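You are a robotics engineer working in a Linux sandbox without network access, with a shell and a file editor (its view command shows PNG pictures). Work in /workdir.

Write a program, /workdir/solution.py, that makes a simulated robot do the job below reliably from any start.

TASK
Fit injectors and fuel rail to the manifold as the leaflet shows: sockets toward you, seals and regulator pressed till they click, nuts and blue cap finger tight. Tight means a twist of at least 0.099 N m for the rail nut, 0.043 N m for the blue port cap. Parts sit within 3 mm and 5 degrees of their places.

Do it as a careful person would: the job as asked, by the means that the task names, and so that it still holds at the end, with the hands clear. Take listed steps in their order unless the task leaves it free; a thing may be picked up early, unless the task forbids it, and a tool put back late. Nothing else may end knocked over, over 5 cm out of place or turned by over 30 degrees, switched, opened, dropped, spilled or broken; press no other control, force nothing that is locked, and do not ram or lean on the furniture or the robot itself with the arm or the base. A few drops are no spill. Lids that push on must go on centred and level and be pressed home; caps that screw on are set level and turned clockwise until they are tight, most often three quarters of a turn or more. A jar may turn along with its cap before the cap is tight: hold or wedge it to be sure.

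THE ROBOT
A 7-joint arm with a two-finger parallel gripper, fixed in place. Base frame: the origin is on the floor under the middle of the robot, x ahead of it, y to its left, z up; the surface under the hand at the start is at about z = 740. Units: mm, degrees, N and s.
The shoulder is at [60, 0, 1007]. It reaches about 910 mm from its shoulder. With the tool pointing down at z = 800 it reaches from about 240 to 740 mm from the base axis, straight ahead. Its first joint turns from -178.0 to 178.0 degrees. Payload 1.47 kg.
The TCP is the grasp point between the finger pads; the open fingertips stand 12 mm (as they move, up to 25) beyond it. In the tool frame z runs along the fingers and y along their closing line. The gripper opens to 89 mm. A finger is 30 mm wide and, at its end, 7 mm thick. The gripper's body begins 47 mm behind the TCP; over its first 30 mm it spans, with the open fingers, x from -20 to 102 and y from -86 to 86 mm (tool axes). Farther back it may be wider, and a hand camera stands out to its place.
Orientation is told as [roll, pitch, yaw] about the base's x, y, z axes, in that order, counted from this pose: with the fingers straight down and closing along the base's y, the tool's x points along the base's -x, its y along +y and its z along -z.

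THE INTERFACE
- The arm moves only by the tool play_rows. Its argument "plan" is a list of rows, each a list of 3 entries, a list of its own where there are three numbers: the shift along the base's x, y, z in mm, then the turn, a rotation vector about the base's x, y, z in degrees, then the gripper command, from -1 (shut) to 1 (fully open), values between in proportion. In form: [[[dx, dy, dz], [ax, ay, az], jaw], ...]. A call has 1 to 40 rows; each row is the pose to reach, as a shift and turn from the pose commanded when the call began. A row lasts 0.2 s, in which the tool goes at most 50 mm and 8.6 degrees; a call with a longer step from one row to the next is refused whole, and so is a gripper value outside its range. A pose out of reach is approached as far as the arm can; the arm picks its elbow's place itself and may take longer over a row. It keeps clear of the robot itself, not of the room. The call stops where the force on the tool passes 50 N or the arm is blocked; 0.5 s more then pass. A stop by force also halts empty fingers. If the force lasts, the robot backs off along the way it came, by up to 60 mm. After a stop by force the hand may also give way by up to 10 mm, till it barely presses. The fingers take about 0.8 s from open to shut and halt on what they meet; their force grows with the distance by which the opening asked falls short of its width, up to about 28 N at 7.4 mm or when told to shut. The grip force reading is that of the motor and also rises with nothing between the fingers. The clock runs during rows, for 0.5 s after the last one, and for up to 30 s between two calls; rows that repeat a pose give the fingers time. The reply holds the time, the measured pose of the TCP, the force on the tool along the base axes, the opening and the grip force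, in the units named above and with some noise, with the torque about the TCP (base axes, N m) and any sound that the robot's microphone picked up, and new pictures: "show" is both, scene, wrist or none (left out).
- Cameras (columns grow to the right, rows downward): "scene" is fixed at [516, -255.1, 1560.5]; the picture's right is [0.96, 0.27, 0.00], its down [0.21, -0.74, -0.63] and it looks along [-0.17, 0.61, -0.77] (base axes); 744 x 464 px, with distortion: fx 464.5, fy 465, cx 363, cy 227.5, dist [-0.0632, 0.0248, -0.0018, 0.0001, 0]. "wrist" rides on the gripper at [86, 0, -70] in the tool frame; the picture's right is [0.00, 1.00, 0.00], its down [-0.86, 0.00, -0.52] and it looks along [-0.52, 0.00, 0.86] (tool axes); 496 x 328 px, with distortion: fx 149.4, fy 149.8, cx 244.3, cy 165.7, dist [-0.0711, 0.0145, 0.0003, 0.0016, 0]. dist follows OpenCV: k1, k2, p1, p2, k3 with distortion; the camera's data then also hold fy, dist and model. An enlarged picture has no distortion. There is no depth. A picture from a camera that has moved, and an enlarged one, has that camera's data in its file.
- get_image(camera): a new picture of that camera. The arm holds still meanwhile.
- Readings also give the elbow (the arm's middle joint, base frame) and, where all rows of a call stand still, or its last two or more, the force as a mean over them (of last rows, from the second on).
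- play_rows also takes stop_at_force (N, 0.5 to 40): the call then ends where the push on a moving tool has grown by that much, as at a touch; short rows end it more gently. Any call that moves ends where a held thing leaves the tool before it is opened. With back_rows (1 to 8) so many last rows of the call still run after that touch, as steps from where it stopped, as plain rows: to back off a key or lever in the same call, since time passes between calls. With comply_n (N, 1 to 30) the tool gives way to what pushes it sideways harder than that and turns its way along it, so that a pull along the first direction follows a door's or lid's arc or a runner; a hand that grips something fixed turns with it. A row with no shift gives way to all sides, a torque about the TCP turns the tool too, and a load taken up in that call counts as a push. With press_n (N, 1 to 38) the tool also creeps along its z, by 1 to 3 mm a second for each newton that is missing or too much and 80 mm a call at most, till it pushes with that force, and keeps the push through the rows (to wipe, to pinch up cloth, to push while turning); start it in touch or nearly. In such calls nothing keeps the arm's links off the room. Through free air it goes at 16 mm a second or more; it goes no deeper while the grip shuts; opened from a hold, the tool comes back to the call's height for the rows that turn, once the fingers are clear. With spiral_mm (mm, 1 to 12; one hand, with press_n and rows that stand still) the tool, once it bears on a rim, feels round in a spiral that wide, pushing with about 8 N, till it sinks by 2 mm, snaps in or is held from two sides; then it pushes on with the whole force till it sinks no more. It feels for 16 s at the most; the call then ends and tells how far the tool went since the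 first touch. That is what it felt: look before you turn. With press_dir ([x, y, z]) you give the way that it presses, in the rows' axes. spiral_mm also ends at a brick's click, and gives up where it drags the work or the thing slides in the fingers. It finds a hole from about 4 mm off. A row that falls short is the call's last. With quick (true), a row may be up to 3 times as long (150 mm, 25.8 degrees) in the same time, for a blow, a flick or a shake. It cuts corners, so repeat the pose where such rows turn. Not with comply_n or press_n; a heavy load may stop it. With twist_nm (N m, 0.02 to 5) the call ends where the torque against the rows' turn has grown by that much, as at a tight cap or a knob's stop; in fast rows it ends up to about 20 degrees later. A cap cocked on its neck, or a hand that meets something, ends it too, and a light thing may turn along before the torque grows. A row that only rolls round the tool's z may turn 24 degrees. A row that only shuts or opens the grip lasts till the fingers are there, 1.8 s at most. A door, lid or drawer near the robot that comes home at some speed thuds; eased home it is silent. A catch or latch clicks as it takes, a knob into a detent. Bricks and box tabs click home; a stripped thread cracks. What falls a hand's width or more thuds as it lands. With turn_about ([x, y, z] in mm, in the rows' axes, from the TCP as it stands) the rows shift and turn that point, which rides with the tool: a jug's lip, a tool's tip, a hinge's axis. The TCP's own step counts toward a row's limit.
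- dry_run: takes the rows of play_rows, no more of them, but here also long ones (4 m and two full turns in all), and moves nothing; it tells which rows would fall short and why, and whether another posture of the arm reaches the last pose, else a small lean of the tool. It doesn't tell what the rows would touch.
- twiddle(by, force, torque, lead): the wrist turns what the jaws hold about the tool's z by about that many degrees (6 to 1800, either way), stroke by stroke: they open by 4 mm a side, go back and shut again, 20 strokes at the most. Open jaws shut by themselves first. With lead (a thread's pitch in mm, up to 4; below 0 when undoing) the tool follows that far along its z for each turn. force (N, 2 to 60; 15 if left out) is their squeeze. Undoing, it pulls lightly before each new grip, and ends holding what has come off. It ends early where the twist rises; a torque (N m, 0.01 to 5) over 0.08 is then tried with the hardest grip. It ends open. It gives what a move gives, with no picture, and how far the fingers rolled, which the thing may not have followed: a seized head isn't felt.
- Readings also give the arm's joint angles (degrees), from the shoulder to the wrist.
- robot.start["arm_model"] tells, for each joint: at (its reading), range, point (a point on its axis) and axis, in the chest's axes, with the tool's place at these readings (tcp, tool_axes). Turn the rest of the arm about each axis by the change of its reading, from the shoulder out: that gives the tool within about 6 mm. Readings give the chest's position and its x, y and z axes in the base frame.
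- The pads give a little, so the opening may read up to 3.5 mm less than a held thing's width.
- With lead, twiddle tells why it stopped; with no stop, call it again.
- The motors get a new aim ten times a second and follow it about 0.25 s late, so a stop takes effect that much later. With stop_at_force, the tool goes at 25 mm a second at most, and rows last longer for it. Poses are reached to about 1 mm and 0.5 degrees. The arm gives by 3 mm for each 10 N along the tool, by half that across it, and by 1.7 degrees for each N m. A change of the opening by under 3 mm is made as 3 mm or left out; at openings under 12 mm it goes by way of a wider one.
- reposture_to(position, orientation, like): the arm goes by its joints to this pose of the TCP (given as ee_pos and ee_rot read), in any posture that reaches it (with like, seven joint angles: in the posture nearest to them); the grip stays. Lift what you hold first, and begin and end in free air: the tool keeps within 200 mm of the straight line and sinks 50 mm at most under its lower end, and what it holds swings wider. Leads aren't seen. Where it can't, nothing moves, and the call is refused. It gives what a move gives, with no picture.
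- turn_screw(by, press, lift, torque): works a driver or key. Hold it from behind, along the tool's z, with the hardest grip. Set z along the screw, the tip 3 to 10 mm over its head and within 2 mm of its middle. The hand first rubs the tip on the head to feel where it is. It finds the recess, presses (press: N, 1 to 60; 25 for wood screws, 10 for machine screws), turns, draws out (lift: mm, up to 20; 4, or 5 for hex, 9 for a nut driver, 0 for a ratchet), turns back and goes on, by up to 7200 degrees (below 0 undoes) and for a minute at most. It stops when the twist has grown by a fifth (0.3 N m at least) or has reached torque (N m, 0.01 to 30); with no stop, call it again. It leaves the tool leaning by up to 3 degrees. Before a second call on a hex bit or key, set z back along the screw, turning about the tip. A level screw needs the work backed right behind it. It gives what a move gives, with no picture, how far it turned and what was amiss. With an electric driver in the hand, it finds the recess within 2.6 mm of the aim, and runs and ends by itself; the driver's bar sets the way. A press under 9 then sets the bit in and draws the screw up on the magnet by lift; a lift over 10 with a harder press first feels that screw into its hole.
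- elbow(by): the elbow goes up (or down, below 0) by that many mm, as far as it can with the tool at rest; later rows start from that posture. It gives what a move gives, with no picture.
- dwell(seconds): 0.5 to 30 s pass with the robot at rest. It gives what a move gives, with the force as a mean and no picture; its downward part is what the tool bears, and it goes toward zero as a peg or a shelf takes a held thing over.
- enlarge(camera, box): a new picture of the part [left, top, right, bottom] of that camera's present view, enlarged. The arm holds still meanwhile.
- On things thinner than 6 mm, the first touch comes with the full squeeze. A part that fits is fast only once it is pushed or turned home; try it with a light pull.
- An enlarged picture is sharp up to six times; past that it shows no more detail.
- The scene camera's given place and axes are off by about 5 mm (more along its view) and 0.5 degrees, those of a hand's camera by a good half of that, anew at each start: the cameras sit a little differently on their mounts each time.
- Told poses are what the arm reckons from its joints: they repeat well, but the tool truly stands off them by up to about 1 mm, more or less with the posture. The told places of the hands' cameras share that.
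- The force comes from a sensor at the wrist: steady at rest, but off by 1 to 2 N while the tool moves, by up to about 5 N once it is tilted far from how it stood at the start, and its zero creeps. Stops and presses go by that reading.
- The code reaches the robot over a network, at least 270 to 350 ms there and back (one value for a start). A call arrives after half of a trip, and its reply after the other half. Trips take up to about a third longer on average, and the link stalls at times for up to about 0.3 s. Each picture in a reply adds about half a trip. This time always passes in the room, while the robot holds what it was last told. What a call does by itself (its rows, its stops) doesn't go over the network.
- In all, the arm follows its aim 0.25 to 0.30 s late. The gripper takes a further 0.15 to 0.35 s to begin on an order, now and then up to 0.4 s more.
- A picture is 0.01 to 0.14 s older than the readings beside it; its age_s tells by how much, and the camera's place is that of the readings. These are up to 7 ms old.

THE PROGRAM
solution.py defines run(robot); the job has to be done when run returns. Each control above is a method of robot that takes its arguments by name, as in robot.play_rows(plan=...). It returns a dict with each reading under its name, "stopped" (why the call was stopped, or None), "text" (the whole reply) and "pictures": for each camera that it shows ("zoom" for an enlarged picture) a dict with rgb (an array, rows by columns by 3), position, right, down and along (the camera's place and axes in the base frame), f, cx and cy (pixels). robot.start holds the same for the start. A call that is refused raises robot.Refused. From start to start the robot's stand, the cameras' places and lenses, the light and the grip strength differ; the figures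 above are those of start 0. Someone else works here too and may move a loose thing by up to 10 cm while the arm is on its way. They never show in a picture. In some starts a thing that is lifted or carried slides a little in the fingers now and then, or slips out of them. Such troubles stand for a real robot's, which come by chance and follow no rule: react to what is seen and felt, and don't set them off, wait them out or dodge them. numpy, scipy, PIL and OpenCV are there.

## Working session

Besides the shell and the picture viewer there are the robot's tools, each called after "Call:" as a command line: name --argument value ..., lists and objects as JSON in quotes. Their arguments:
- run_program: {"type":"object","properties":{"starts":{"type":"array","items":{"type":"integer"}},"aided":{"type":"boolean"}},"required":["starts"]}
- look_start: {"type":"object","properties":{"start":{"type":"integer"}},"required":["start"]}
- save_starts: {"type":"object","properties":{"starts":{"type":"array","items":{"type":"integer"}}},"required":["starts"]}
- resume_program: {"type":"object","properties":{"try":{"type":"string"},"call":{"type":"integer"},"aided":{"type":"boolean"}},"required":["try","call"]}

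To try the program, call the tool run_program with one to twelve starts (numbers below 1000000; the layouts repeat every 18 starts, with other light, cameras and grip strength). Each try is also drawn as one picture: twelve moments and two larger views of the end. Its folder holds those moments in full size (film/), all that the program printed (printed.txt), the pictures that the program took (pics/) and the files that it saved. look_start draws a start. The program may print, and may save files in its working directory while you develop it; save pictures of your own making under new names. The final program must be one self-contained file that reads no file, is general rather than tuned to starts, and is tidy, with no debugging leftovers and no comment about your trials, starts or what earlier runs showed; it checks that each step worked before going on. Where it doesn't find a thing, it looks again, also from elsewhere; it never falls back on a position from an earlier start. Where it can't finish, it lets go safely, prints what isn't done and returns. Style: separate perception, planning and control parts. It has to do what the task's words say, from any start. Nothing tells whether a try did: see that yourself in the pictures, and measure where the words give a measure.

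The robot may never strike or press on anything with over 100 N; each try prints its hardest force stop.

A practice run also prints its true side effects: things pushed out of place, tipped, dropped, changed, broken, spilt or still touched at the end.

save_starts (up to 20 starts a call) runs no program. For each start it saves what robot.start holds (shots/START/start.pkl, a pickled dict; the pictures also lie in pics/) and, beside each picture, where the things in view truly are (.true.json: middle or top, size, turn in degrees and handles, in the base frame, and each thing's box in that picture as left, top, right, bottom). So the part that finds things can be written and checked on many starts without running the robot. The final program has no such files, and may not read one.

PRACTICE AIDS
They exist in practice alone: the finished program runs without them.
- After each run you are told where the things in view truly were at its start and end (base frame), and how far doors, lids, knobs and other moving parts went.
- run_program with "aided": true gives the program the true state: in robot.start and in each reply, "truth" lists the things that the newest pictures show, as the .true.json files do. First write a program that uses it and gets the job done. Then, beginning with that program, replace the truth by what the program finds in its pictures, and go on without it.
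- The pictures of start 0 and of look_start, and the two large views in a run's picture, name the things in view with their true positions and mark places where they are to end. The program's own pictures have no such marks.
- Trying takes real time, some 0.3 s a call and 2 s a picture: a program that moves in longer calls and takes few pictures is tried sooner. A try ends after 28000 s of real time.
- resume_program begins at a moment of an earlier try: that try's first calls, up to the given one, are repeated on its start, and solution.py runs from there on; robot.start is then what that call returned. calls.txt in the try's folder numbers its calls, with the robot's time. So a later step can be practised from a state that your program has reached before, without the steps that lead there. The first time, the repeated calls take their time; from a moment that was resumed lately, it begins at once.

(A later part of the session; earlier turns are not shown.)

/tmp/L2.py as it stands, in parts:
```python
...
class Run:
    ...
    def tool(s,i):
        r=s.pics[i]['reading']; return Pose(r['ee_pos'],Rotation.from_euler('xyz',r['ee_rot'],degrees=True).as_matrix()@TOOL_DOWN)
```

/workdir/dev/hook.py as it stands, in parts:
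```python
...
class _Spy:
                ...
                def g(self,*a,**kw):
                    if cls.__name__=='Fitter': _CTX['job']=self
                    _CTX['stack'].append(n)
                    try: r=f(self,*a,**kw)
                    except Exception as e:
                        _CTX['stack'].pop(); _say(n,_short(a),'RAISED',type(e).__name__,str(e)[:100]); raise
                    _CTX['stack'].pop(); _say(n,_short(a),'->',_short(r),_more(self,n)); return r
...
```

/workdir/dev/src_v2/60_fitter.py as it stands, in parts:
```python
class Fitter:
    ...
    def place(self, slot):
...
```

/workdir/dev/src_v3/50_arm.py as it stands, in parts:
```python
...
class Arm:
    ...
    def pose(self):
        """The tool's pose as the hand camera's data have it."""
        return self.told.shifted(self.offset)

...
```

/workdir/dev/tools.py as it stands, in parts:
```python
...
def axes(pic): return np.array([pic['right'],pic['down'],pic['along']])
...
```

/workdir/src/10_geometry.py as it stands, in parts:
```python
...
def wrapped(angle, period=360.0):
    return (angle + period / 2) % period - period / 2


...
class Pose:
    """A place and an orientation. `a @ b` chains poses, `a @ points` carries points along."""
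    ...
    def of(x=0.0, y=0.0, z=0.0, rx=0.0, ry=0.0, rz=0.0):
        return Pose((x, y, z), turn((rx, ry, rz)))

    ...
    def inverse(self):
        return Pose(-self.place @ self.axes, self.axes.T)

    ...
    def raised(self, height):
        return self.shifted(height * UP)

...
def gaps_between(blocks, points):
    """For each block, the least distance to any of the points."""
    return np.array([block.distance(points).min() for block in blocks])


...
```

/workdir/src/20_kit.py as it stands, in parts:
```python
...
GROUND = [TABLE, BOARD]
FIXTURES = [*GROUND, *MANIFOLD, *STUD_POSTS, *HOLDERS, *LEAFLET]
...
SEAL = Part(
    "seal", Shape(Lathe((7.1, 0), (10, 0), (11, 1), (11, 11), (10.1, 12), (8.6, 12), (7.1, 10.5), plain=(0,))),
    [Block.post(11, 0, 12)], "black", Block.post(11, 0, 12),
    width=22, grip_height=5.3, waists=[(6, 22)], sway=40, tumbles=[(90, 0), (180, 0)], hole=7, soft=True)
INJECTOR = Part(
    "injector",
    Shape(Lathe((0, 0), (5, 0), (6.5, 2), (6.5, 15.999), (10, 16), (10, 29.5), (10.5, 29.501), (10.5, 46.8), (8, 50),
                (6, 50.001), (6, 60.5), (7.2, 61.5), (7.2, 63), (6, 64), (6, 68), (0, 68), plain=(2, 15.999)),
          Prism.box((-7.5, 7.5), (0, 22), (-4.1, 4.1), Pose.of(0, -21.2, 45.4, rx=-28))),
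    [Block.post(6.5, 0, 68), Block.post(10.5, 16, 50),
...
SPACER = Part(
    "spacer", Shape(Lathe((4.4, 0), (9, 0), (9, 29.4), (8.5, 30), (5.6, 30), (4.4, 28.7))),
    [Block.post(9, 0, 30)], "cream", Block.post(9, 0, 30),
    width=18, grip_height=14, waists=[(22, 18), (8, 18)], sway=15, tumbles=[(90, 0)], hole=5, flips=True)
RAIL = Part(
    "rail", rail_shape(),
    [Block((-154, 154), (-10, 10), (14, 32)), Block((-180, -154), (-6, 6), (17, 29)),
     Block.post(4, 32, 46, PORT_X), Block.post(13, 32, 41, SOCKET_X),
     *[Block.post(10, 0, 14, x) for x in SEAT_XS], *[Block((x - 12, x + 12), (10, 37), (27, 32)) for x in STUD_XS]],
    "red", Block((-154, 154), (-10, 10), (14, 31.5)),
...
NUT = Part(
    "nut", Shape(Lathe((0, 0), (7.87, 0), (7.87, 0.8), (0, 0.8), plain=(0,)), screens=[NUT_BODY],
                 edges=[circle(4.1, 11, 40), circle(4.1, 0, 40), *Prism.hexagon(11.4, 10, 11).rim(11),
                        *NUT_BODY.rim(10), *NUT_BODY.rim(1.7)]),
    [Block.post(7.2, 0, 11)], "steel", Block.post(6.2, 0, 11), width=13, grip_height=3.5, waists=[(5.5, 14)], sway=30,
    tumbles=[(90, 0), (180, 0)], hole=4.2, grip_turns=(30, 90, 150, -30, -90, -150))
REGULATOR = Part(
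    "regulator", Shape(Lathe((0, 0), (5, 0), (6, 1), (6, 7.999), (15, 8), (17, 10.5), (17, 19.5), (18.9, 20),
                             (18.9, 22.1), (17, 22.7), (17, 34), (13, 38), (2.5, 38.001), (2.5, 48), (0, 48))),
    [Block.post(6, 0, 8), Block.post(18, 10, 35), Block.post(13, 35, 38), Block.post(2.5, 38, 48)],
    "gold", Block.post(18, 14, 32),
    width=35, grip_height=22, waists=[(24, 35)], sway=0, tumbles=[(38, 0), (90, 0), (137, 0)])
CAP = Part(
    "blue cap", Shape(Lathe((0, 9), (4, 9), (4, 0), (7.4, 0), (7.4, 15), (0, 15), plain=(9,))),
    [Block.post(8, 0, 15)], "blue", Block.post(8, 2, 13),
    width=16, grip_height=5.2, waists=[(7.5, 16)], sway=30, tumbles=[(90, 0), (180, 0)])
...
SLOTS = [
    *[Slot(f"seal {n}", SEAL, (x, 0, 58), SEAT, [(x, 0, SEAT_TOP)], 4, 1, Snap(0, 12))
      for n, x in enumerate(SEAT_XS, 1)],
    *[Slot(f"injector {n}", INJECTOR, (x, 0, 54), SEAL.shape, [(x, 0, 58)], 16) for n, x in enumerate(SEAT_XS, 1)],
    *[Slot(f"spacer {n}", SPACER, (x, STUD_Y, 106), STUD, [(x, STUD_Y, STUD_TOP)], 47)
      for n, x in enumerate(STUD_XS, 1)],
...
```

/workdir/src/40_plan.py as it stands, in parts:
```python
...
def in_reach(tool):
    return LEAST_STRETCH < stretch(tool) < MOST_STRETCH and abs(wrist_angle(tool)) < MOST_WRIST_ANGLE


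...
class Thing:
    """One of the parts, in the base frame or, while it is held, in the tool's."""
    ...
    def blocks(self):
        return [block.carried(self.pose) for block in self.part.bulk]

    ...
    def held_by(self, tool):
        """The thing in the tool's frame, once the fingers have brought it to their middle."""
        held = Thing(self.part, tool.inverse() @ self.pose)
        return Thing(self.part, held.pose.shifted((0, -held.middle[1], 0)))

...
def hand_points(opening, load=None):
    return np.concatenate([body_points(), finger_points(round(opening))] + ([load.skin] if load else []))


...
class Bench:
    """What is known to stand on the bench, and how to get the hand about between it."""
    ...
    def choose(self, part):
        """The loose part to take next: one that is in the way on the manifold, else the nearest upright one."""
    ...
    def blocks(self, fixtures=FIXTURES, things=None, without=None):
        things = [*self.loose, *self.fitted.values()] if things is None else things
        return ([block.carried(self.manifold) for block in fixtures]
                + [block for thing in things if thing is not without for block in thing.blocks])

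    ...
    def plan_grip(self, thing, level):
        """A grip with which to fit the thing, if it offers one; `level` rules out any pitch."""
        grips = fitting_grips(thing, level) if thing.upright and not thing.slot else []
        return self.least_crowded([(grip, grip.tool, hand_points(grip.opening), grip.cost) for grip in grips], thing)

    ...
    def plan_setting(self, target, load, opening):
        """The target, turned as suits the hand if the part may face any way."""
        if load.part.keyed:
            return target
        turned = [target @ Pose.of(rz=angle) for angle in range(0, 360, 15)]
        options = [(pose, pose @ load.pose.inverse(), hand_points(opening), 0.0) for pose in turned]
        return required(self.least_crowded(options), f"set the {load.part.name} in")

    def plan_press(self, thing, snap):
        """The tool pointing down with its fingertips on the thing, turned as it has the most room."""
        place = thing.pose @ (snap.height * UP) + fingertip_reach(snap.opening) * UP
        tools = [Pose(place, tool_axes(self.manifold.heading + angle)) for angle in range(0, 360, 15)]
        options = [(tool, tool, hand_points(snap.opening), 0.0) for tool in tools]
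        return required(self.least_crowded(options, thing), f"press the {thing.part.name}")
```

```bash
cd /workdir && cat src/60_fitter.py
```

```text
class Fitter:
    """Works through the leaflet's steps, checking each."""

    TRIES = 8
    SEATING_FORCE, PRESSING_FORCE = 9.0, 45.0
    LOOKOUT = (0, -70, 280)
    LOOKING_HEADINGS = (90, 45, 135)
    # Where the camera is calibrated from: heading, distance, pitch and roll of the tool, and its shift.
    CALIBRATION_VIEWS = [
        (90, 200, 0, 0, (0, -90, 0)), (90, 200, 0, 0, (-100, -50, 0)), (90, 200, 0, 0, (100, -50, 0)),
        (90, 220, 0, 0, (0, 0, 0)), (180, 220, 0, 0, (0, 0, 0)), (180, 80, 0, 0, (0, 0, 0)),
        (90, 80, 0, 0, (0, 0, 0)), (0, 80, 0, 0, (0, 0, 0)), (0, 145, 0, 20, (0, 0, 0)),
        (0, 145, 0, -20, (0, 0, 0)), (0, 145, 22, 0, (0, 0, 0)), (0, 220, 0, 0, (0, 0, 0)),
    ]
    # Rounds of the search for loose parts: the tool's place and heading, and the middles of the patches looked at.
    SEARCH_ROUNDS = [
        [((230, -60, 260), 90, [(230, 0)]), ((0, -60, 260), 90, [(0, 0)]), ((-230, -60, 260), 90, [(-230, 0)])],
        [((-330, -90, 260), 90, [(-500, -30), (-340, -270)]), ((0, -90, 260), 90, [(0, -270)]),
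         ((330, -90, 260), 90, [(500, -30), (340, -270)])],
        [((200, 0, 260), 0, [(260, 140), (200, -80)]), ((-200, -20, 260), 180, [(-260, 140), (-200, -80)])],
    ]

    def __init__(self, robot):
        self.arm = Arm(robot)
        self.eyes = Eyes(self.arm)
        self.bench = None
        self.undone, self.targets = list(SLOTS), {}
        self.load = self.grip = self.parking = None     # what is held, how, and where it can be put down

    # ---------------------------------------------------------------- getting about

    @property
    def points(self):
        return hand_points(self.arm.opening, self.load)

    def facing_kit(self, place, heading=90.0):
        return Pose(self.bench.manifold @ place, tool_axes(self.bench.manifold.heading + heading))

    def travel(self, goal):
        self.arm.mend_posture()
        self.arm.move(*self.bench.route(self.arm.goal, goal, self.points))

    def withdraw(self):
        self.arm.move(self.bench.lifted(self.arm.goal, self.points), step=15.0)

    # ---------------------------------------------------------------- finding things

    def overviews(self):
        """Views to find the kit in: the scene camera's, then both cameras' with the arm at one bearing after another."""
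        yield self.eyes.whole("scene")
        for angle in (0, 50, -50, 100, -100):
            if self.bench:
                self.withdraw()
            self.arm.swing_to(Pose(turn(angle * UP) @ (360, 0, TABLE_HEIGHT + 460), tool_axes(angle, 25)))
            yield from [self.eyes.whole("scene"), self.eyes.whole("wrist")]

    def find_manifold(self, overview):
        rough = find_kit(overview)
        if rough is None:
            raise Mishap("the kit is not found")
        self.bench = Bench(rough)
        self.arm.swing_to(self.facing_kit(self.LOOKOUT))
        self.arm.set_opening(20)
        view = self.eyes.close_up(rough @ [(x, 0, SEAT_TOP) for x in SEAT_XS], 60)
        sighting = find_seat_row(view, rough)
        if sighting.support < 0.5:
            raise Mishap("the seats are not found")
        self.bench.manifold = sighting.pose
        self.eyes.grey = grey_of(view, sighting.pose)

    def calibrate(self, seat_x):
        """Finds how the hand camera truly sits, by looking at one seat from all round."""
        seat, views = self.bench.manifold @ Pose.of(seat_x, 0, SEAT_TOP), []
        for heading, distance, pitch, roll, shift in self.CALIBRATION_VIEWS:
            axes = tool_axes(seat.heading + heading, pitch, roll)
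            tool = Pose(seat @ shift - distance * axes[:, 2], axes)
            if in_reach(tool):
                self.arm.move(tool)
                views.append(self.eyes.close_up(seat.place, 32))
        mount, place, count = calibrate_mount(views, seat)
        if count < 8:
            raise Mishap("the seat is not seen clearly enough to calibrate the camera")
        self.eyes.mount, rough = mount, self.bench.manifold.shifted(place - seat.place)
        self.travel(self.facing_kit(self.LOOKOUT))
        view = self.eyes.close_up(rough @ [(x, 0, SEAT_TOP) for x in SEAT_XS], 25)
        self.bench.manifold = locate(view, SEAT_ROW, [rough], (5, 5, 0), (3, 3, 0, 0, 0, 2)).pose

    def survey(self):
        """Looks the board over for the loose parts, and farther afield while any is missing."""
        bench, candidates = self.bench, []
        blocked = bench.screen(things=[*bench.fitted.values(), *bench.perched])
        for stations in self.SEARCH_ROUNDS:
            for place, heading, patches in stations:
                self.travel(leaned_into_reach(self.facing_kit(place, heading)))
                for patch in patches:
                    middle = bench.manifold @ Pose.of(*patch)
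                    view = self.eyes.close_up(middle @ [(x, y, 0) for x in (-180, 180) for y in (-155, 155)])
                    candidates += [(Thing(part, sighting.pose), sighting) for part in bench.wanted
                                   for sighting in find_loose(view, middle, part, bench.manifold, blocked)]
            if bench.take_stock(candidates):
                return

    def look_twice(self, points, axes, height=30.0):
        """Close views of the points from two sides."""
        views, top = [], np.append(points[:, :2].mean(0), points[:, 2].max())
        for station in self.bench.stations(top, axes, self.points, height):
            self.travel(station)
            views.append(self.eyes.close_up(points, 10))
        return views

    def measure_slot(self, slot):
        """Where the part is to end, from the landmarks round its place."""
        manifold, blocked, places = self.bench.manifold, self.bench.screen(), []
        for mark in slot.marks:
            guess = manifold @ Pose(mark)
            for heading in self.LOOKING_HEADINGS:
                around = guess @ circle(15, 12 * (slot.part is INJECTOR), 8)[0]
                views = self.look_twice(around, tool_axes(manifold.heading + heading))
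                rough = locate(views[0], slot.landmark, [guess], (6, 6, 0), blocked=blocked)
                sighting = refine(views, slot.landmark, rough.pose, (3, 3, 2, 0, 0, 0), blocked)
                if sighting.support > LEAST_SUPPORT:
                    places.append(manifold.inverse() @ sighting.pose.place)
                    break
            else:
                raise Mishap(f"the place for {slot.name} is not seen")
        shift = np.mean(places, 0) - np.mean(slot.marks, 0)
        return manifold @ Pose.of(*(slot.home + shift), rz=bearing(places[-1] - places[0]))

    def examine(self, thing, axes):
        """The thing as a close look near its last known pose shows it; None if it is not seen there."""
        part, blocked = thing.part, self.bench.screen(without=thing)
        views = self.look_twice(thing.skin, axes, 90.0 if part is RAIL else 30.0)
        if thing.slot:
            roughs = find_on_slot(views[0], thing.slot, thing.pose, blocked)
        else:
            roughs = identify(views[0], part, thing.face, self.bench.manifold, blocked, 10.0)[:3]
        sighting = measure(views, part, roughs, blocked, may_lean=bool(thing.slot))
        return replace(thing, pose=sighting.pose) if sighting else None

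    def track_down(self, thing, grip=None):
        """Brings a loose thing's pose up to date, looking first from the side of the grip that is meant for it."""
        sides = [tool_axes(self.bench.manifold.heading + heading) for heading in self.LOOKING_HEADINGS]
        for axes in ([grip.tool.axes, sides[1]] if grip and thing.part is not RAIL else sides):
            if seen := self.examine(thing, axes):
                thing.pose = seen.pose
                return
        self.bench.refute(thing)
        raise Mishap(f"the {thing.part.name} is not where it was seen")

    def inspect(self, slot):
        """Makes sure that the part rests in its place."""
        thing = self.bench.fitted[slot]
        thing.pose = self.targets[slot].raised(slot.rest)
        for heading in self.LOOKING_HEADINGS:
            seen = self.examine(thing, tool_axes(self.bench.manifold.heading + heading))
            if seen and seen.sits_at(thing.pose):
                return
        self.bench.loose.append(self.bench.fitted.pop(slot))
        raise Mishap(f"{slot.name} does not sit in its place")

    def still_holds(self):
        """Whether the load is still between the fingers; notes how it has slid."""
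        load, skin = self.load, self.load.skin
        if not (self.arm.squeezing or load.part.soft):
            return False
        view = self.eyes.close_up(self.arm.pose @ skin[(skin[:, 0] > -25) & (skin[:, 0] < 105)], 6)
        sighting = locate_load(view, self.arm.pose, load.part, load.pose, self.arm.opening)
        if sighting.support > LEAST_SUPPORT:
            load.pose = sighting.pose
        return sighting.support > LEAST_SUPPORT or self.arm.squeezing

    # ---------------------------------------------------------------- handling parts

    def grasp(self, thing, grip, parking):
        """Takes the thing up; `parking` is where it can be put down again."""
        part, bench = thing.part, self.bench
        self.arm.set_opening(grip.opening)
        bench.failed_tools.append(grip.tool)
        self.travel(bench.lifted(grip.tool, self.points))
        if self.arm.touch(grip.tool, step=5.0) and self.arm.pose.place[2] > grip.tool.place[2] + 2:
            raise Mishap(f"the fingers met something over the {part.name}")
        self.arm.set_opening(grip.width - 4 if part.soft else 0)
        if not (self.arm.squeezing and -7.0 < self.arm.opening - grip.width < 2.5):
            self.arm.set_opening(grip.opening)
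            bench.refute(thing)
            raise Mishap(f"the fingers missed the {part.name}")
        bench.failed_tools.pop()
        bench.loose.remove(thing)
        self.load, self.grip, self.parking = thing.held_by(self.arm.pose), grip, parking
        self.lift()

    def lift(self):
        if self.arm.touch(self.arm.goal.raised(20), force=15.0, step=5.0):
            raise Mishap(f"the {self.let_go().part.name} does not come up with the hand")

    def lower(self, rest, entry):
        """Brings the load to rest at this pose; it starts to go on `entry` above it. Gives how high it stays."""
        self.travel((rest @ self.load.pose.inverse()).raised(entry + 16))
        if not self.still_holds():
            raise Mishap(f"the {self.load.part.name} has slipped out of the fingers")
        tool = rest @ self.load.pose.inverse()
        self.arm.move(tool.raised(entry + 4), step=6.0)
        if not self.arm.feel_down(tool.raised(-8), self.SEATING_FORCE):
            raise Mishap(f"the {self.load.part.name} finds nothing to rest on")
        return (self.arm.pose @ self.load.pose).place[2] - rest.place[2]

    def let_go(self, slot=None):
        """Opens the fingers, and gives the thing as it was left."""
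        thing = Thing(self.load.part, self.arm.pose @ self.load.pose, slot)
        self.arm.set_opening(self.grip.width + FINGER_ROOM)
        self.load = None
        return thing

    def put_down(self):
        self.lower(self.parking, 16.0)
        self.bench.loose.append(self.let_go())
        self.withdraw()

    def rescue(self, thing):
        """Takes a thing that has tumbled or is hemmed in to a spare spot, and stands it up there if it can."""
        self.grasp(thing, *self.bench.plan_rescue(thing))
        self.put_down()

    def pick_up(self, slot):
        level = isinstance(slot.fastening, Thread)
        for _ in range(5):
            thing = self.bench.choose(slot.part)
            self.arm.set_opening(slot.part.width + FINGER_ROOM)
            self.track_down(thing, self.bench.plan_grip(thing, level))
            if grip := self.bench.plan_grip(thing, level):
                return self.grasp(thing, grip, thing.pose)
            self.rescue(thing)
        raise Mishap(f"the {slot.part.name} does not stay on its foot")

    def set_in(self, slot):
        rest = self.bench.plan_setting(self.targets[slot].raised(slot.rest), self.load, self.grip.opening)
        self.arm.clicked = False
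        if not any(self.lower(rest, slot.entry - slot.rest) < 2.4 for _ in range(2)):
            raise Mishap(f"{slot.name} does not go in")

    def press_home(self, slot):
        self.arm.set_opening(slot.fastening.opening)
        tool = self.bench.plan_press(self.bench.fitted[slot], slot.fastening)
        self.travel(tool.raised(6))
        if self.arm.touch(tool.raised(-8)) and not self.arm.clicked:
            self.arm.push(self.PRESSING_FORCE)
        self.arm.move(tool.raised(8), step=5.0)
        if not self.arm.clicked:
            self.bench.loose.append(self.bench.fitted.pop(slot))
            raise Mishap(f"{slot.name} does not click")

    def screw_home(self, slot):
        """Turns the load till it is tight. If that comes too soon or not at all, takes it off again."""
        thread, start, turned, tight = slot.fastening, self.arm.goal, 0.0, False
        whole_way = 360 * slot.rest / thread.pitch
        for _ in range(int(whole_way / 720) + 3):
            self.arm.move(start.raised(-slot.rest * min(turned / whole_way, 1)), step=5.0)
            angle, tight = self.arm.twiddle(720, thread)
            turned += angle
            if tight:
                break
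        if not tight or turned < whole_way - 400:
            for _ in range(2):
                if abs(self.arm.twiddle(-1800, thread)[0]) < 1750:
                    break
            self.lift()
            raise Mishap(f"{slot.name} does not go on its thread as it should")

    # ---------------------------------------------------------------- the job

    def set_up(self):
        for overview, seat_x in zip(self.overviews(), itertools.cycle(reversed(SEAT_XS))):
            with suppress(Mishap):
                self.find_manifold(overview)
                self.calibrate(seat_x)
                return self.survey()
        raise Mishap("the manifold is not found")

    def fit(self, slot):
        if slot not in self.bench.fitted:
            for thing in self.bench.perched:
                self.track_down(thing)
                self.rescue(thing)
            self.targets[slot] = self.measure_slot(slot)
            self.pick_up(slot)
            self.set_in(slot)
            if isinstance(slot.fastening, Thread):
                self.screw_home(slot)
            self.bench.fitted[slot] = self.let_go(slot)
            self.withdraw()
        if not isinstance(slot.fastening, Thread):
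            self.inspect(slot)
        if isinstance(slot.fastening, Snap) and not self.arm.clicked:
            self.press_home(slot)

    def note_loss(self):
        """The load may have dropped on its own slot, or else have struck the injectors while they stand free."""
        slot, last_seen = self.undone[0], self.arm.pose @ self.load.pose
        rest = self.bench.manifold @ Pose(slot.home).raised(slot.rest)
        if np.linalg.norm((last_seen.place - rest.place)[:2]) < 30:
            self.bench.loose.append(Thing(slot.part, rest, slot))
        elif any(other.part is RAIL for other in self.undone):
            self.undone = [other for other in SLOTS
                           if other in self.undone or (other.part is INJECTOR and other in self.bench.fitted)]
        self.load = None

    def empty_hand(self):
        if self.load and not self.still_holds():
            self.note_loss()
        self.withdraw()
        if self.load:
            self.put_down()

    def work(self):
        self.set_up()
        mishaps, upset = Counter(), False
        while self.undone:
            try:
                if upset:
                    self.empty_hand()
                    self.survey()
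                    upset = False
                self.fit(self.undone[0])
                self.undone.pop(0)
            except Mishap:
                upset = True
                mishaps[self.undone[0]] += 1
                if mishaps[self.undone[0]] == self.TRIES:
                    raise

    def stand_clear(self):
        """Puts down whatever is held, if need be right where the hand is, and takes the hand away."""
        with suppress(Mishap):
            self.empty_hand()
        with suppress(Mishap):
            if self.load:
                self.arm.touch(self.arm.goal.at_height(TABLE_HEIGHT), step=5.0)
                self.let_go()
            self.travel(self.facing_kit(self.LOOKOUT))


def run(robot):
    fitter = Fitter(robot)
    try:
        fitter.work()
    except Mishap as mishap:
        print(f"Stopped, because {mishap}.")
    finally:
        if fitter.bench:
            fitter.stand_clear()
        print("Not done: " + ", ".join(slot.name for slot in fitter.undone) if fitter.undone else "All is fitted.")
```

```bash
cd /workdir && for f in dev/build.sh dev/hook.py dev/drop.py dev/x7.py dev/L.py dev/man.py dev/ed.py dev/ex.py dev/t11.py dev/t8.py dev/calls.py dev/show.py; do echo "#### $f"; cat $f; done
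```

```text
#### dev/build.sh
#!/bin/bash
cd /workdir; if [ "$1" = final ]; then cat src/*.py > solution.py; else cat src/*.py dev/hook.py "$@" > solution.py; fi; python -m py_compile solution.py
#### dev/hook.py


# ---------------------------------------------------------------- DEV HOOK
import pickle as _pk, time as _time, traceback as _tb, functools as _ft
np.set_printoptions(suppress=True,precision=2,linewidth=200)
_LOG=[]; _CTX=dict(call=0,t=0,stack=[])
def _pack(pic):
    pic['id']=sum(1 for l in _LOG if l['k']=='pic')
    d={k:v for k,v in pic.items() if k!='rgb'}; d['png']=cv2.imencode('.png',pic['rgb'])[1].tobytes()
    _LOG.append(dict(k='pic',pic=d,call=_CTX['call'],stack=list(_CTX['stack']),reading=_CTX.get('reading')))
_TR=open('trace.txt','w')
def _say(*a): print(f"[{_CTX['call']} {_CTX['t']:.0f}s]"+' '*len(_CTX['stack']),*a,file=_TR,flush=True)
class _Spy:
    def __init__(s,robot):
        s._r=robot; s.Refused=robot.Refused; s.start=robot.start
        _LOG.append(dict(k='call',name='start',kw={},reply={k:v for k,v in robot.start.items() if k!='pictures'},call=0,stack=[]))
        for p in robot.start.get('pictures',{}).values(): _pack(p)
    def __getattr__(s,name):
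        def call(**kw):
            r=getattr(s._r,name)(**kw); _CTX['call']+=1; _CTX['t']=r.get('time',_CTX['t'])
            rep={k:v for k,v in r.items() if k!='pictures'}; B=getattr(_CTX.get('job'),'bench',None)
            if B: rep['K']=(B.manifold.place,B.manifold.axes)
            if 'ee_pos' in r: _CTX['reading']={k:v for k,v in rep.items() if k not in('text','truth')}
            _LOG.append(dict(k='call',name=name,kw=kw,reply=rep,call=_CTX['call'],stack=list(_CTX['stack'])))
            for p in (r.get('pictures') or {}).values(): _pack(p)
            heard=[l for l in r['text'].split('\n') if l.startswith('heard')]
            if heard or (r.get('stopped') and 'as much as was asked' not in r['stopped']): _say('!!',name,heard,(r.get('stopped') or '')[:150])
            return r
        return call
_vinit=View.__init__
def _v(self,picture,*a):
    _vinit(self,picture,*a); self.id=picture.get('id')
View.__init__=_v
def _name(shape):
    for k,v in globals().items():
        if v is shape: return k
        if getattr(v,'shape',None) is shape: return k+'.shape'
    return '?'
_refine=refine
def refine(views,shape,pose,*a,**kw):
    s=_refine(views,shape,pose,*a,**kw)
    _LOG.append(dict(k='fit',id=[v.id for v in views],cam=[(v.camera.place,v.camera.axes) for v in views],shape=_name(shape),pose=(s.pose.place,s.pose.axes),support=s.support,call=_CTX['call'],stack=list(_CTX['stack'])))
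    return s
def _short(x):
    J=_CTX.get('job'); K=getattr(getattr(J,'bench',None),'manifold',None)
    if isinstance(x,Pose):
        p=K.inverse()@x if K is not None and np.linalg.norm(x.place)>400 else x
        return f"P{p.place}h{p.heading:.1f}l{p.lean:.1f}"
    if isinstance(x,Sighting): return f"S({_short(x.pose)},{x.support:.2f},#{x.view.id})"
    if isinstance(x,Grip): return f'G(p{np.degrees(np.arcsin(x.tool.axes[2,0])):.0f},w{x.width:.0f}/{x.opening:.0f})'
    if isinstance(x,Thing): return x.part.name[:3]+_short(x.pose)
    if hasattr(x,'name'): return str(x.name)+(_short(x.pose) if hasattr(x,'pose') and isinstance(x.pose,Pose) else '')
    if isinstance(x,(list,tuple)): return '('+','.join(_short(y) for y in x[:16])+')'
    if isinstance(x,(float,np.floating)): return f'{x:.2f}'
    if isinstance(x,(int,str,bool,type(None),np.bool_)): return str(x)
    if isinstance(x,np.ndarray) and x.size<7: return str(x)
    return type(x).__name__
def _more(J,n):
    if n=='survey': return ' '.join(t.part.name[:3]+str((J.bench.manifold.inverse()@t.middle).round().astype(int)).replace('  ',' ')+(f'l{t.pose.lean:.0f}' if t.pose.lean>1 else '') for t in J.bench.loose)
    if n in('still_holds','grasp') and J.load: return f"{_short(J.load)} w{J.arm.opening} f{J.arm.reading['grip_force']} J{np.round(J.arm.reading['joint angles']).astype(int)}"
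    if n in('measure_slot',): return ''
    return ''
def _trace(cls,quiet=()):
    for n,f in list(vars(cls).items()):
        if callable(f) and not isinstance(f,staticmethod) and not n.startswith('__') and n not in quiet:
            def wrap(n=n,f=f):
                def g(self,*a,**kw):
                    if cls.__name__=='Fitter': _CTX['job']=self
                    _CTX['stack'].append(n)
                    try: r=f(self,*a,**kw)
                    except Exception as e:
                        _CTX['stack'].pop(); _say(n,_short(a),'RAISED',type(e).__name__,str(e)[:100]); raise
                    _CTX['stack'].pop(); _say(n,_short(a),'->',_short(r),_more(self,n)); return r
                return g
            setattr(cls,n,wrap())
_trace(Fitter,quiet=('overviews','lift','facing_kit','travel','look_twice','withdraw','let_go','retry','place','fit','work'))
_run=run
def run(robot):
    t0=_time.time()
    try: _run(_Spy(robot))
    finally:
        _say('real',round(_time.time()-t0),'s'); _pk.dump(_LOG,open('log.pkl','wb'))
#### dev/drop.py

# ---------------------------------------------------------------- DEV: letting go on purpose
import random as _rnd
_rng=_rnd.Random()
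def _seed(robot): _rng.seed(repr(robot.start['pictures']['scene']['rgb'][::40,::40].sum()))
def _drop_on(self,goals,distance):
    arm=self.arm; poses=arm._path([g for g in goals for _ in range(2)],36.0)[:36]
    run=np.cumsum(np.linalg.norm(np.diff([arm.aim.place]+[p.place for p in poses],axis=0),axis=1))
    k=min(int(np.searchsorted(run,distance)),len(poses)-1); poses=poses[:k+3]
    poses=[p for p in poses if np.linalg.norm(turn_between(arm.aim.axes,p.axes))<155]
    jaw=lambda w:2*w/FULL_OPENING-1
    rows=[[(p.place-arm.aim.place).tolist(),turn_between(arm.aim.axes,p.axes).tolist(),jaw(arm.asked_opening if i<k else self.load.part.width+8)] for i,p in enumerate(poses)]
    rows+=[rows[-1][:2]+[jaw(self.load.part.width+8)]]*3
    arm._call(arm.robot.play_rows,plan=rows); arm.aim=arm.told
    arm._play([arm.aim]*5)
    _say('DROPPED',self.load.part.name,_short(poses[min(k,len(poses)-1)]))
    raise Mishap('a move was stopped: dev drop')
_travel=Fitter.travel
Fitter.drop_chance=lambda self:0
def _travel_drop(self,goal):
    if self.load and not getattr(self.load,'carried',0):
        self.load.carried=1
        if _rng.random()<self.drop_chance(): _drop_on(self,self.bench.route(self.arm.goal,goal,self.points),_rng.uniform(20,125))
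    _travel(self,goal)
Fitter.travel=_travel_drop
#### dev/x7.py

# DEV: full job with deliberate drops
_DROPS=Counter()
def _chance(self):
    if 'set_in' not in _CTX['stack']: return 0
    slot=self.undone[0]
    if _DROPS[slot]: return 0
    _DROPS[slot]+=1
    return {SEAL:.3,INJECTOR:.3,SPACER:.5,RAIL:0,NUT:.5,REGULATOR:.7,CAP:.7}[slot.part]
Fitter.drop_chance=_chance
_run7=run
def run(robot):
    _seed(robot); _run7(robot)
#### dev/L.py
import glob,sys,pickle,time
exec(''.join(open(f).read() for f in sorted(glob.glob('/workdir/src/*.py')))+open('/workdir/dev/fitdev.py').read())
class Run:
    def __init__(s,name):
        s.name=name; s.log=pickle.load(open(f'/workdir/runs/{name}/log.pkl','rb'))
        s.pics=[l for l in s.log if l['k']=='pic']; s.calls=[l for l in s.log if l['k']=='call']; s.fits=[l for l in s.log if l['k']=='fit']
        t=[x for x in s.calls[0]['reply'].get('truth',[]) if 'red' in x['name']]
        if t: s.K=Pose.of(*t[0]['centre'][:2],754,0,0,t[0]['yaw'])@Pose.of(0,77.4,0)
    def pic(s,i):
        p=dict(s.pics[i]['pic']); p['rgb']=cv2.imdecode(np.frombuffer(p['png'],np.uint8),1); return p
    def view(s,i,*a): return View(s.pic(i),*a)
    def fitview(s,f,k=0):
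        v=s.view(f['id'][k]); v.camera=Pose(*f['cam'][k]); return v
    def tool(s,i):
        r=s.pics[i]['reading']; return Pose(r['ee_pos'],Rotation.from_euler('xyz',r['ee_rot'],degrees=True).as_matrix()@TOOL_DOWN)
#### dev/man.py
exec(open('/workdir/dev/L.py').read())
def setup(name):
    R=Run(name); f=[f for f in R.fits if f['shape']=='SEAT_ROW'][-1]; K=Pose(*f['pose']); v=R.fitview(f); mount=v.told.inverse()@v.camera
    return R,K,mount,grey_of(v,K)
def wire(v,K,blocks,up=2):
    im=cv2.resize(np.clip((v.rgb/255.)**.7*270,0,255).astype(np.uint8),None,fx=up,fy=up,interpolation=cv2.INTER_CUBIC)
    for b in blocks:
        if b.radius: s=Shape(Lathe((0,b.z[0]),(b.radius,b.z[0]),(b.radius,b.z[1]),(0,b.z[1]),centre=(b.x[0],b.y[0])))
        else: s=Shape(Prism.box(b.x,b.y,b.z))
        p=projected_outline(v,s,K@b.pose)[1]
        for x,y in (p+.5)*up-.5:
            if 0<=x<im.shape[1] and 0<=y<im.shape[0]: im[int(y),int(x)]=(255,0,255)
    return im
#### dev/ed.py
def sub(f,a,b,n=1):
    f='/workdir/src/'+f; s=open(f).read(); assert s.count(a)>=1,(f,a); assert s.count(a)==n,(f,a,s.count(a)); open(f,'w').write(s.replace(a,b))
def between(f,a,b,new):
    f='/workdir/src/'+f; s=open(f).read(); assert s.count(a)==1,(f,a,s.count(a)); i=s.index(a); j=s.index(b,i) if b else len(s); open(f,'w').write(s[:i]+new+s[j:])
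#### dev/ex.py
# ex.py RUN call part : re-run the close look that ended at this call and show the candidates
exec(open('/workdir/dev/man.py').read())
ims=[];tags=[]
for a in sys.argv[1:]:
    run,call,pn,x,y,z=a.split(','); part=[s.part for s in SLOTS if s.part.name.startswith(pn)][0]
    R,K,mount,grey=setup(run); blocked=screen_of([b.carried(K) for b in FIXTURES],1.5)
    ids=[i for i,l in enumerate(R.pics) if l['call']<=int(call)][-2:]; vs=[R.view(i,mount,grey) for i in ids]
    ss=identify(vs[0],part,K@Pose((float(x),float(y),float(z))),K,blocked,10)
    for s in ss[:2]:
        tilt=3*(1<s.pose.lean<179); f=refine(vs,part.shape,s.pose,(3,3,2,tilt,tilt,5*bool(part.grip_turns)),blocked)
        print(a,ids,'l%.0f one view %.2f %.0f | two %.2f %.0f'%(s.pose.lean,s.support,s.evidence,f.support,f.evidence),(K.inverse()@f.pose@(part.top/2*UP)).round(1))
        for v in vs: ims.append(overlay(v,part.shape,f.pose,up=2,blocked=blocked)[160:500,300:700]); tags.append(f'{run[-6:]} l{f.pose.lean:.0f}')
mont(ims,4,tags=tags)
#### dev/t11.py
# plan rescues for the measured census poses
exec(open('/workdir/dev/man.py').read())
import os
P={'yellow':INJECTOR,'seal':SEAL,'spacer':SPACER,'nut':NUT,'regul':REGULATOR,'cap':CAP}
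if not os.path.exists('/tmp/poses.pkl'):
    out=[]
    for n in (5,8,9,10,13,15):
        R,K,mount,grey=setup(f'022_start{n}'); blocked=screen_of([b.carried(K) for b in FIXTURES],1.5)
        for l in R.log:
            if l['k']!='thing' or l['first']+1>=len(R.pics) or 'red' in l['truth']['name']: continue
            x=l['truth']; key=[k for k in P if k in x['name']][0]; part=P[key]; vs=[R.view(l['first']+i,mount,grey) for i in(0,1)]
            c0=K@(R.K.inverse()@np.array(x['centre'],float)-(0,1.4,0))
            s=measure(vs,part,identify(vs[0],part,Pose(c0+(0,0,part.width/4 if x['tilt']>5 else part.face_height-part.top/2),K.axes),K,blocked,10)[:3],blocked,False)
            if s: out.append((n,l['first'],key,(K.place,K.axes),(s.pose.place,s.pose.axes)))
    pickle.dump(out,open('/tmp/poses.pkl','wb'))
def tray(K):
    T=[(INJECTOR,-264,-49+50*i,2) for i in range(4)]+[(SEAL,-207,-49+50*i,0) for i in range(4)]+[(NUT,207,-49,0),(NUT,207,1,0),(SPACER,205,50,0),(SPACER,205,100,0),(CAP,258,-15,0),(REGULATOR,262,75,2),(RAIL,0,-90.7,0)]
    return [Thing(p,K@Pose.of(x,y,z)) for p,x,y,z in T]
ORDER=[SEAL,INJECTOR,SPACER,RAIL,NUT,REGULATOR,CAP]
for n,first,key,K,pose in pickle.load(open('/tmp/poses.pkl','rb')):
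    K=Pose(*K); th=Thing(P[key],Pose(*pose)); B=Bench(K); i=ORDER.index(th.part)
    rest=[t for t in tray(K) if ORDER.index(t.part)>=i]; rest.remove(min((t for t in rest if t.part is th.part),key=lambda t:np.linalg.norm(t.pose.place[:2])))
    rest=[t for t in rest if t.part is not th.part]
    if len(sys.argv)>1 and f"{n}:{first}" not in sys.argv: continue
    B.loose=rest+[th]; B.fitted={s:Thing(s.part,K@Pose(s.home),s) for s in SLOTS if ORDER.index(s.part)<i}
    msg=f"{n}:{first} {key[:4]} {(K.inverse()@th.middle).round()} l{th.pose.lean:.0f}"; t=time.time()
    try:
        for _ in range(4):
            g=B.plan_grip(th,th.part in(NUT,CAP))
            if g: msg+=' => GRIP'; break
            g,rest=B.plan_rescue(th); rel=rest@th.held_by(g.tool).pose.inverse()
            pit=lambda t:np.degrees(np.arcsin(t.axes[2,0]))
            msg+=f" | p{pit(g.tool):.0f} w{g.width:.0f}>p{pit(rel):.0f} l{rest.lean:.0f} at{(K.inverse()@Thing(th.part,rest).middle).round()}"
            l=min(rest.lean,180-rest.lean) if th.part.flips else rest.lean
            th.pose=rest if l>50 else Pose.of(*rest.place[:2],K.place[2],rz=rest.heading)
            th.pose=th.pose.raised(K.place[2]-th.skin[:,2].min())
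    except Mishap as e: msg+=' FAIL '+str(e)
    print(msg,'%.0fs'%(time.time()-t),flush=True)
#### dev/t8.py
# close-view test on dropped things: t8.py starts [part names to show]
exec(open('/workdir/dev/man.py').read())
P={'yellow':INJECTOR,'seal':SEAL,'spacer':SPACER,'nut':NUT,'regul':REGULATOR,'cap':CAP}
rng=np.random.default_rng(0); ims=[];tags=[]; only=sys.argv[2:] 
for n in sys.argv[1].split(','):
    R,K,mount,grey=setup(f'022_start{n}'); blocked=screen_of([b.carried(K) for b in FIXTURES],1.5)
    for l in R.log:
        if l['k']!='thing' or l['first']+1>=len(R.pics) or 'red' in l['truth']['name']: continue
        x=l['truth']; part=[p for k,p in P.items() if k in x['name']][0]; vs=[R.view(l['first']+i,mount,grey) for i in(0,1)]
        if only and part.name[:3] not in only: continue
        c=np.array(x['centre'],float); t=time.time()
        c0=K@(R.K.inverse()@c-(0,1.4,0))
        face=Pose(c0+(*rng.normal(0,2,2),part.width/4 if x['tilt']>5 else part.face_height-part.top/2),K.axes)
        ss=identify(vs[0],part,face,K,blocked,10); s0=measure(vs,part,ss[:3],blocked,False); s=s0 or ss[0]
        d=K.axes.T@(s.pose@(part.top/2*UP)-c0); tl=min(x['tilt'],180-x['tilt']) if part.flips else x['tilt']
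        bad=not s0 or abs(s.pose.lean-tl)>6 or np.linalg.norm(d)>(4 if part not in(INJECTOR,RAIL) else 12)
        print(n,l['first'],part.name[:3],'t',x['tilt'],'z',c[2]-754,'| lean %.0f sup %.2f'%(s.pose.lean,s.support),d.round(1),' '.join(f'{q.pose.lean:.0f}:{q.evidence:.0f}' for q in ss[:3]),'%.1fs'%(time.time()-t),'BAD'*int(bad))
        if bad or s.support<.45 or only:
            for v in vs: ims.append(overlay(v,part.shape,s.pose,up=1,blocked=blocked)); tags.append(f"{n}:{l['first']}")
if ims: mont(ims[:16],4,tags=tags[:16])
#### dev/calls.py
exec(open('/workdir/dev/L.py').read())
R=Run(sys.argv[1]); a,b=int(sys.argv[2]),int(sys.argv[3])
for c in R.calls[a:b+1]:
    r=c['reply']
    if 'ee_pos' not in r: print(c['call'],c['name'],[i for i,p in enumerate(R.pics) if p['call']==c['call']]); continue
    K=Pose(*r['K']); kw=dict(c['kw']); pl=kw.pop('plan',None)
    print(c['call'],c['stack'][-1:],f"t{r['time']}",K.inverse()@r['ee_pos'],'F',np.array(r.get('mean force',r['ft_force']))@K.axes,'w',r['grip_width'],r['grip_force'],(len(pl),np.array(pl[-1][0])@K.axes) if pl else '',kw or '',(r['stopped'] or '')[:int(sys.argv[4]) if len(sys.argv)>4 else 45],[l for l in r['text'].split('\n') if l.startswith('heard')] or '')
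#### dev/show.py
# usage: show.py run fitpicid... : overlays of the last fit on each picture id
exec(open('/workdir/dev/L.py').read())
R=Run(sys.argv[1]); ims=[];tags=[]
for a in sys.argv[2:]:
    raw=a.endswith('r'); i=int(a.rstrip('r')); fs=[f for f in R.fits if i in f['id']]
    im=np.clip((R.pic(i)['rgb']/255.)**.6*280,0,255).astype(np.uint8)
    if fs and not raw:
        f=fs[-1]; im=overlay(R.fitview(f,f['id'].index(i)),eval(f['shape']),Pose(*f['pose']),up=1,gamma=.6)
    ims.append(im); tags.append(f"{i} {R.pics[i]['stack'][-1:]}")
mont(ims,3,tags=tags)
```

```bash
cd /workdir
cat > dev/t12.py <<'E'
# plan the whole normal job in every layout
exec(open('/workdir/dev/man.py').read())
def tray(K):
    T=[(INJECTOR,-264,-49+50*i,2) for i in range(4)]+[(SEAL,-207,-49+50*i,0) for i in range(4)]+[(NUT,207,-49,0),(NUT,207,1,0),(SPACER,205,50,0),(SPACER,205,100,0),(CAP,258,-15,0),(REGULATOR,262,75,2),(RAIL,0,-90.7,0)]
    return [Thing(p,K@Pose.of(x,y,z)) for p,x,y,z in T]
if __name__=='__main__':
  seen=[]
  for n in range(18):
    S=pickle.load(open(f'/workdir/shots/{n}/start.pkl','rb'))
    import json
    T=[json.load(open(f)) for f in glob.glob(f'/workdir/shots/{n}/**/*scene*.true.json',recursive=True)][0]
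    T=T if isinstance(T,list) else T.get('things',T)
    t=[x for x in T if 'red' in x['name']][0]
    K=Pose.of(*t['centre'][:2],754,0,0,t['yaw'])@Pose.of(0,78.8,0)
    if any(np.linalg.norm(K.place-k.place)<3 for k in seen): continue
    seen.append(K); B=Bench(K); B.loose=tray(K); msg=f'{n} {K.place.round()} {K.heading:.0f}:'; t0=time.time()
    for slot in SLOTS:
        th=B.choose(slot.part); g=B.plan_grip(th,isinstance(slot.fastening,Thread))
        if not g: msg+=f' [{slot.name} NO GRIP]'; B.loose.remove(th); B.fitted[slot]=Thing(slot.part,K@Pose(slot.home),slot); continue
        load=th.held_by(g.tool); B.loose.remove(th)
        gap=gaps_between(B.blocks(fixtures=[b for b in FIXTURES if b not in GROUND]),g.tool@hand_points(g.opening)).min()
        try:
            rest=B.plan_setting((K@Pose(slot.home)).raised(slot.rest),load,g.opening); tool=rest@load.pose.inverse()
            gap2=gaps_between(B.blocks(),tool@hand_points(g.opening)).min()
            B.fitted[slot]=Thing(slot.part,rest,slot)
            msg+=f' {slot.name[:3]} p{np.degrees(np.arcsin(g.tool.axes[2,0])):.0f} h{wrapped(g.tool.heading-K.heading):.0f}>{wrapped(tool.heading-K.heading):.0f} g{gap:.0f}/{gap2:.0f}{"" if in_reach(tool) else " FAR"};'
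            if isinstance(slot.fastening,Snap): B.plan_press(B.fitted[slot],slot.fastening)
        except Mishap as e: msg+=f' [{e}]'
    print(msg,'%.0fs'%(time.time()-t0),flush=True)
E
python dev/t12.py
```

```text
0 [411. 271. 754.] -61: sea p0 h-180>-180 g12/4; sea p0 h-180>105 g12/4; sea p0 h-180>75 g12/4; sea p0 h-180>105 g13/4; inj p0 h90>90 g15/5; inj p0 h90>90 g15/5; inj p0 h90>90 g15/5; inj p4 h90>90 g12/6; spa p0 h0>120 g12/11; spa p0 h0>60 g13/11; rai p0 h-180>-180 g11/25; nut p0 h-30>105 g14/9; nut p0 h30>75 g7/9; reg p0 h60>75 g15/20; blu p0 h60>120 g40/10; 5s
1 [ 447. -134.  754.] -106: sea p0 h-180>75 g12/4; sea p0 h-180>105 g12/4; sea p0 h-180>75 g12/4; sea p0 h-180>0 g13/4; inj p0 h90>90 g15/5; inj p0 h90>90 g15/5; inj p0 h90>90 g15/5; inj p4 h90>90 g12/6; spa p0 h-0>120 g12/11; spa p0 h-0>60 g13/11; rai p0 h-0>-0 g11/25; nut p0 h-30>105 g14/9; nut p0 h30>75 g7/9; reg p0 h60>60 g15/20; blu p0 h60>105 g40/10; 4s
2 [511. 271. 754.] -61: sea p0 h-180>-180 g12/4; sea p0 h-180>105 g12/4; sea p0 h-180>75 g12/4; sea p0 h-180>105 g13/4; inj p0 h90>90 g15/5; inj p0 h90>90 g15/5; inj p0 h90>90 g15/5; inj p4 h90>90 g12/6; spa p0 h0>120 g12/11; spa p0 h0>60 g13/11; rai p0 h-180>-180 g11/25; nut p0 h-30>105 g14/9; nut p0 h30>75 g7/9; reg p0 h60>75 g15/20; blu p0 h60>105 g40/10; 4s
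3 [510. 321. 754.] -61: sea p0 h-180>-180 g12/4; sea p0 h-180>105 g12/4; sea p0 h-180>75 g12/4; sea p4 h165>105 g16/4; inj p0 h90>90 g15/5; inj p0 h90>90 g15/5; inj p0 h90>90 g15/5; inj p8 h90>90 g18/7; spa p0 h0>120 g12/11; spa p0 h0>60 g13/11; rai p0 h-180>-180 g11/25; nut p0 h-30>105 g14/9; nut p0 h30>75 g7/9; reg p0 h75>75 g15/20; blu p0 h75>105 g40/10; 4s
4 [461. 271. 754.] -61: sea p0 h-180>-180 g12/4; sea p0 h-180>105 g12/4; sea p0 h-180>75 g12/4; sea p0 h-180>105 g13/4; inj p0 h90>90 g15/5; inj p0 h90>90 g15/5; inj p0 h90>90 g15/5; inj p4 h90>90 g12/6; spa p0 h0>120 g12/11; spa p0 h0>60 g13/11; rai p0 h-180>-180 g11/25; nut p0 h-30>105 g14/9; nut p0 h30>75 g7/9; reg p0 h60>75 g15/20; blu p0 h60>105 g40/10; 5s
5 [411. 371. 754.] -61: sea p0 h-180>-180 g12/4; sea p0 h-180>105 g12/4; sea p0 h-180>75 g12/4; sea p0 h-180>105 g13/4; inj p0 h90>90 g15/5; inj p0 h90>90 g15/5; inj p0 h90>90 g15/5; inj p8 h90>90 g18/7; spa p0 h0>120 g12/11; spa p0 h0>120 g13/11; rai p0 h-180>-180 g11/25; nut p0 h-30>120 g14/9; nut p0 h30>90 g7/9; reg p0 h75>120 g15/20; blu p0 h75>120 g40/10; 5s
6 [511. 371. 754.] -61: sea p0 h-180>-180 g12/4; sea p0 h-180>105 g12/4; sea p4 h-180>75 g12/4; sea p12 h135>105 g11/5; inj p0 h90>90 g15/5; inj p0 h90>90 g15/5; inj p8 h90>90 g15/7; inj p20 h90>90 g15/10; spa p0 h0>120 g12/11; spa p0 h0>120 g13/11; rai p0 h-180>-180 g11/25; nut p0 h-30>105 g14/9; nut p0 h30>75 g7/9; reg p0 h75>120 g15/20; blu p0 h75>120 g40/10; 5s
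```

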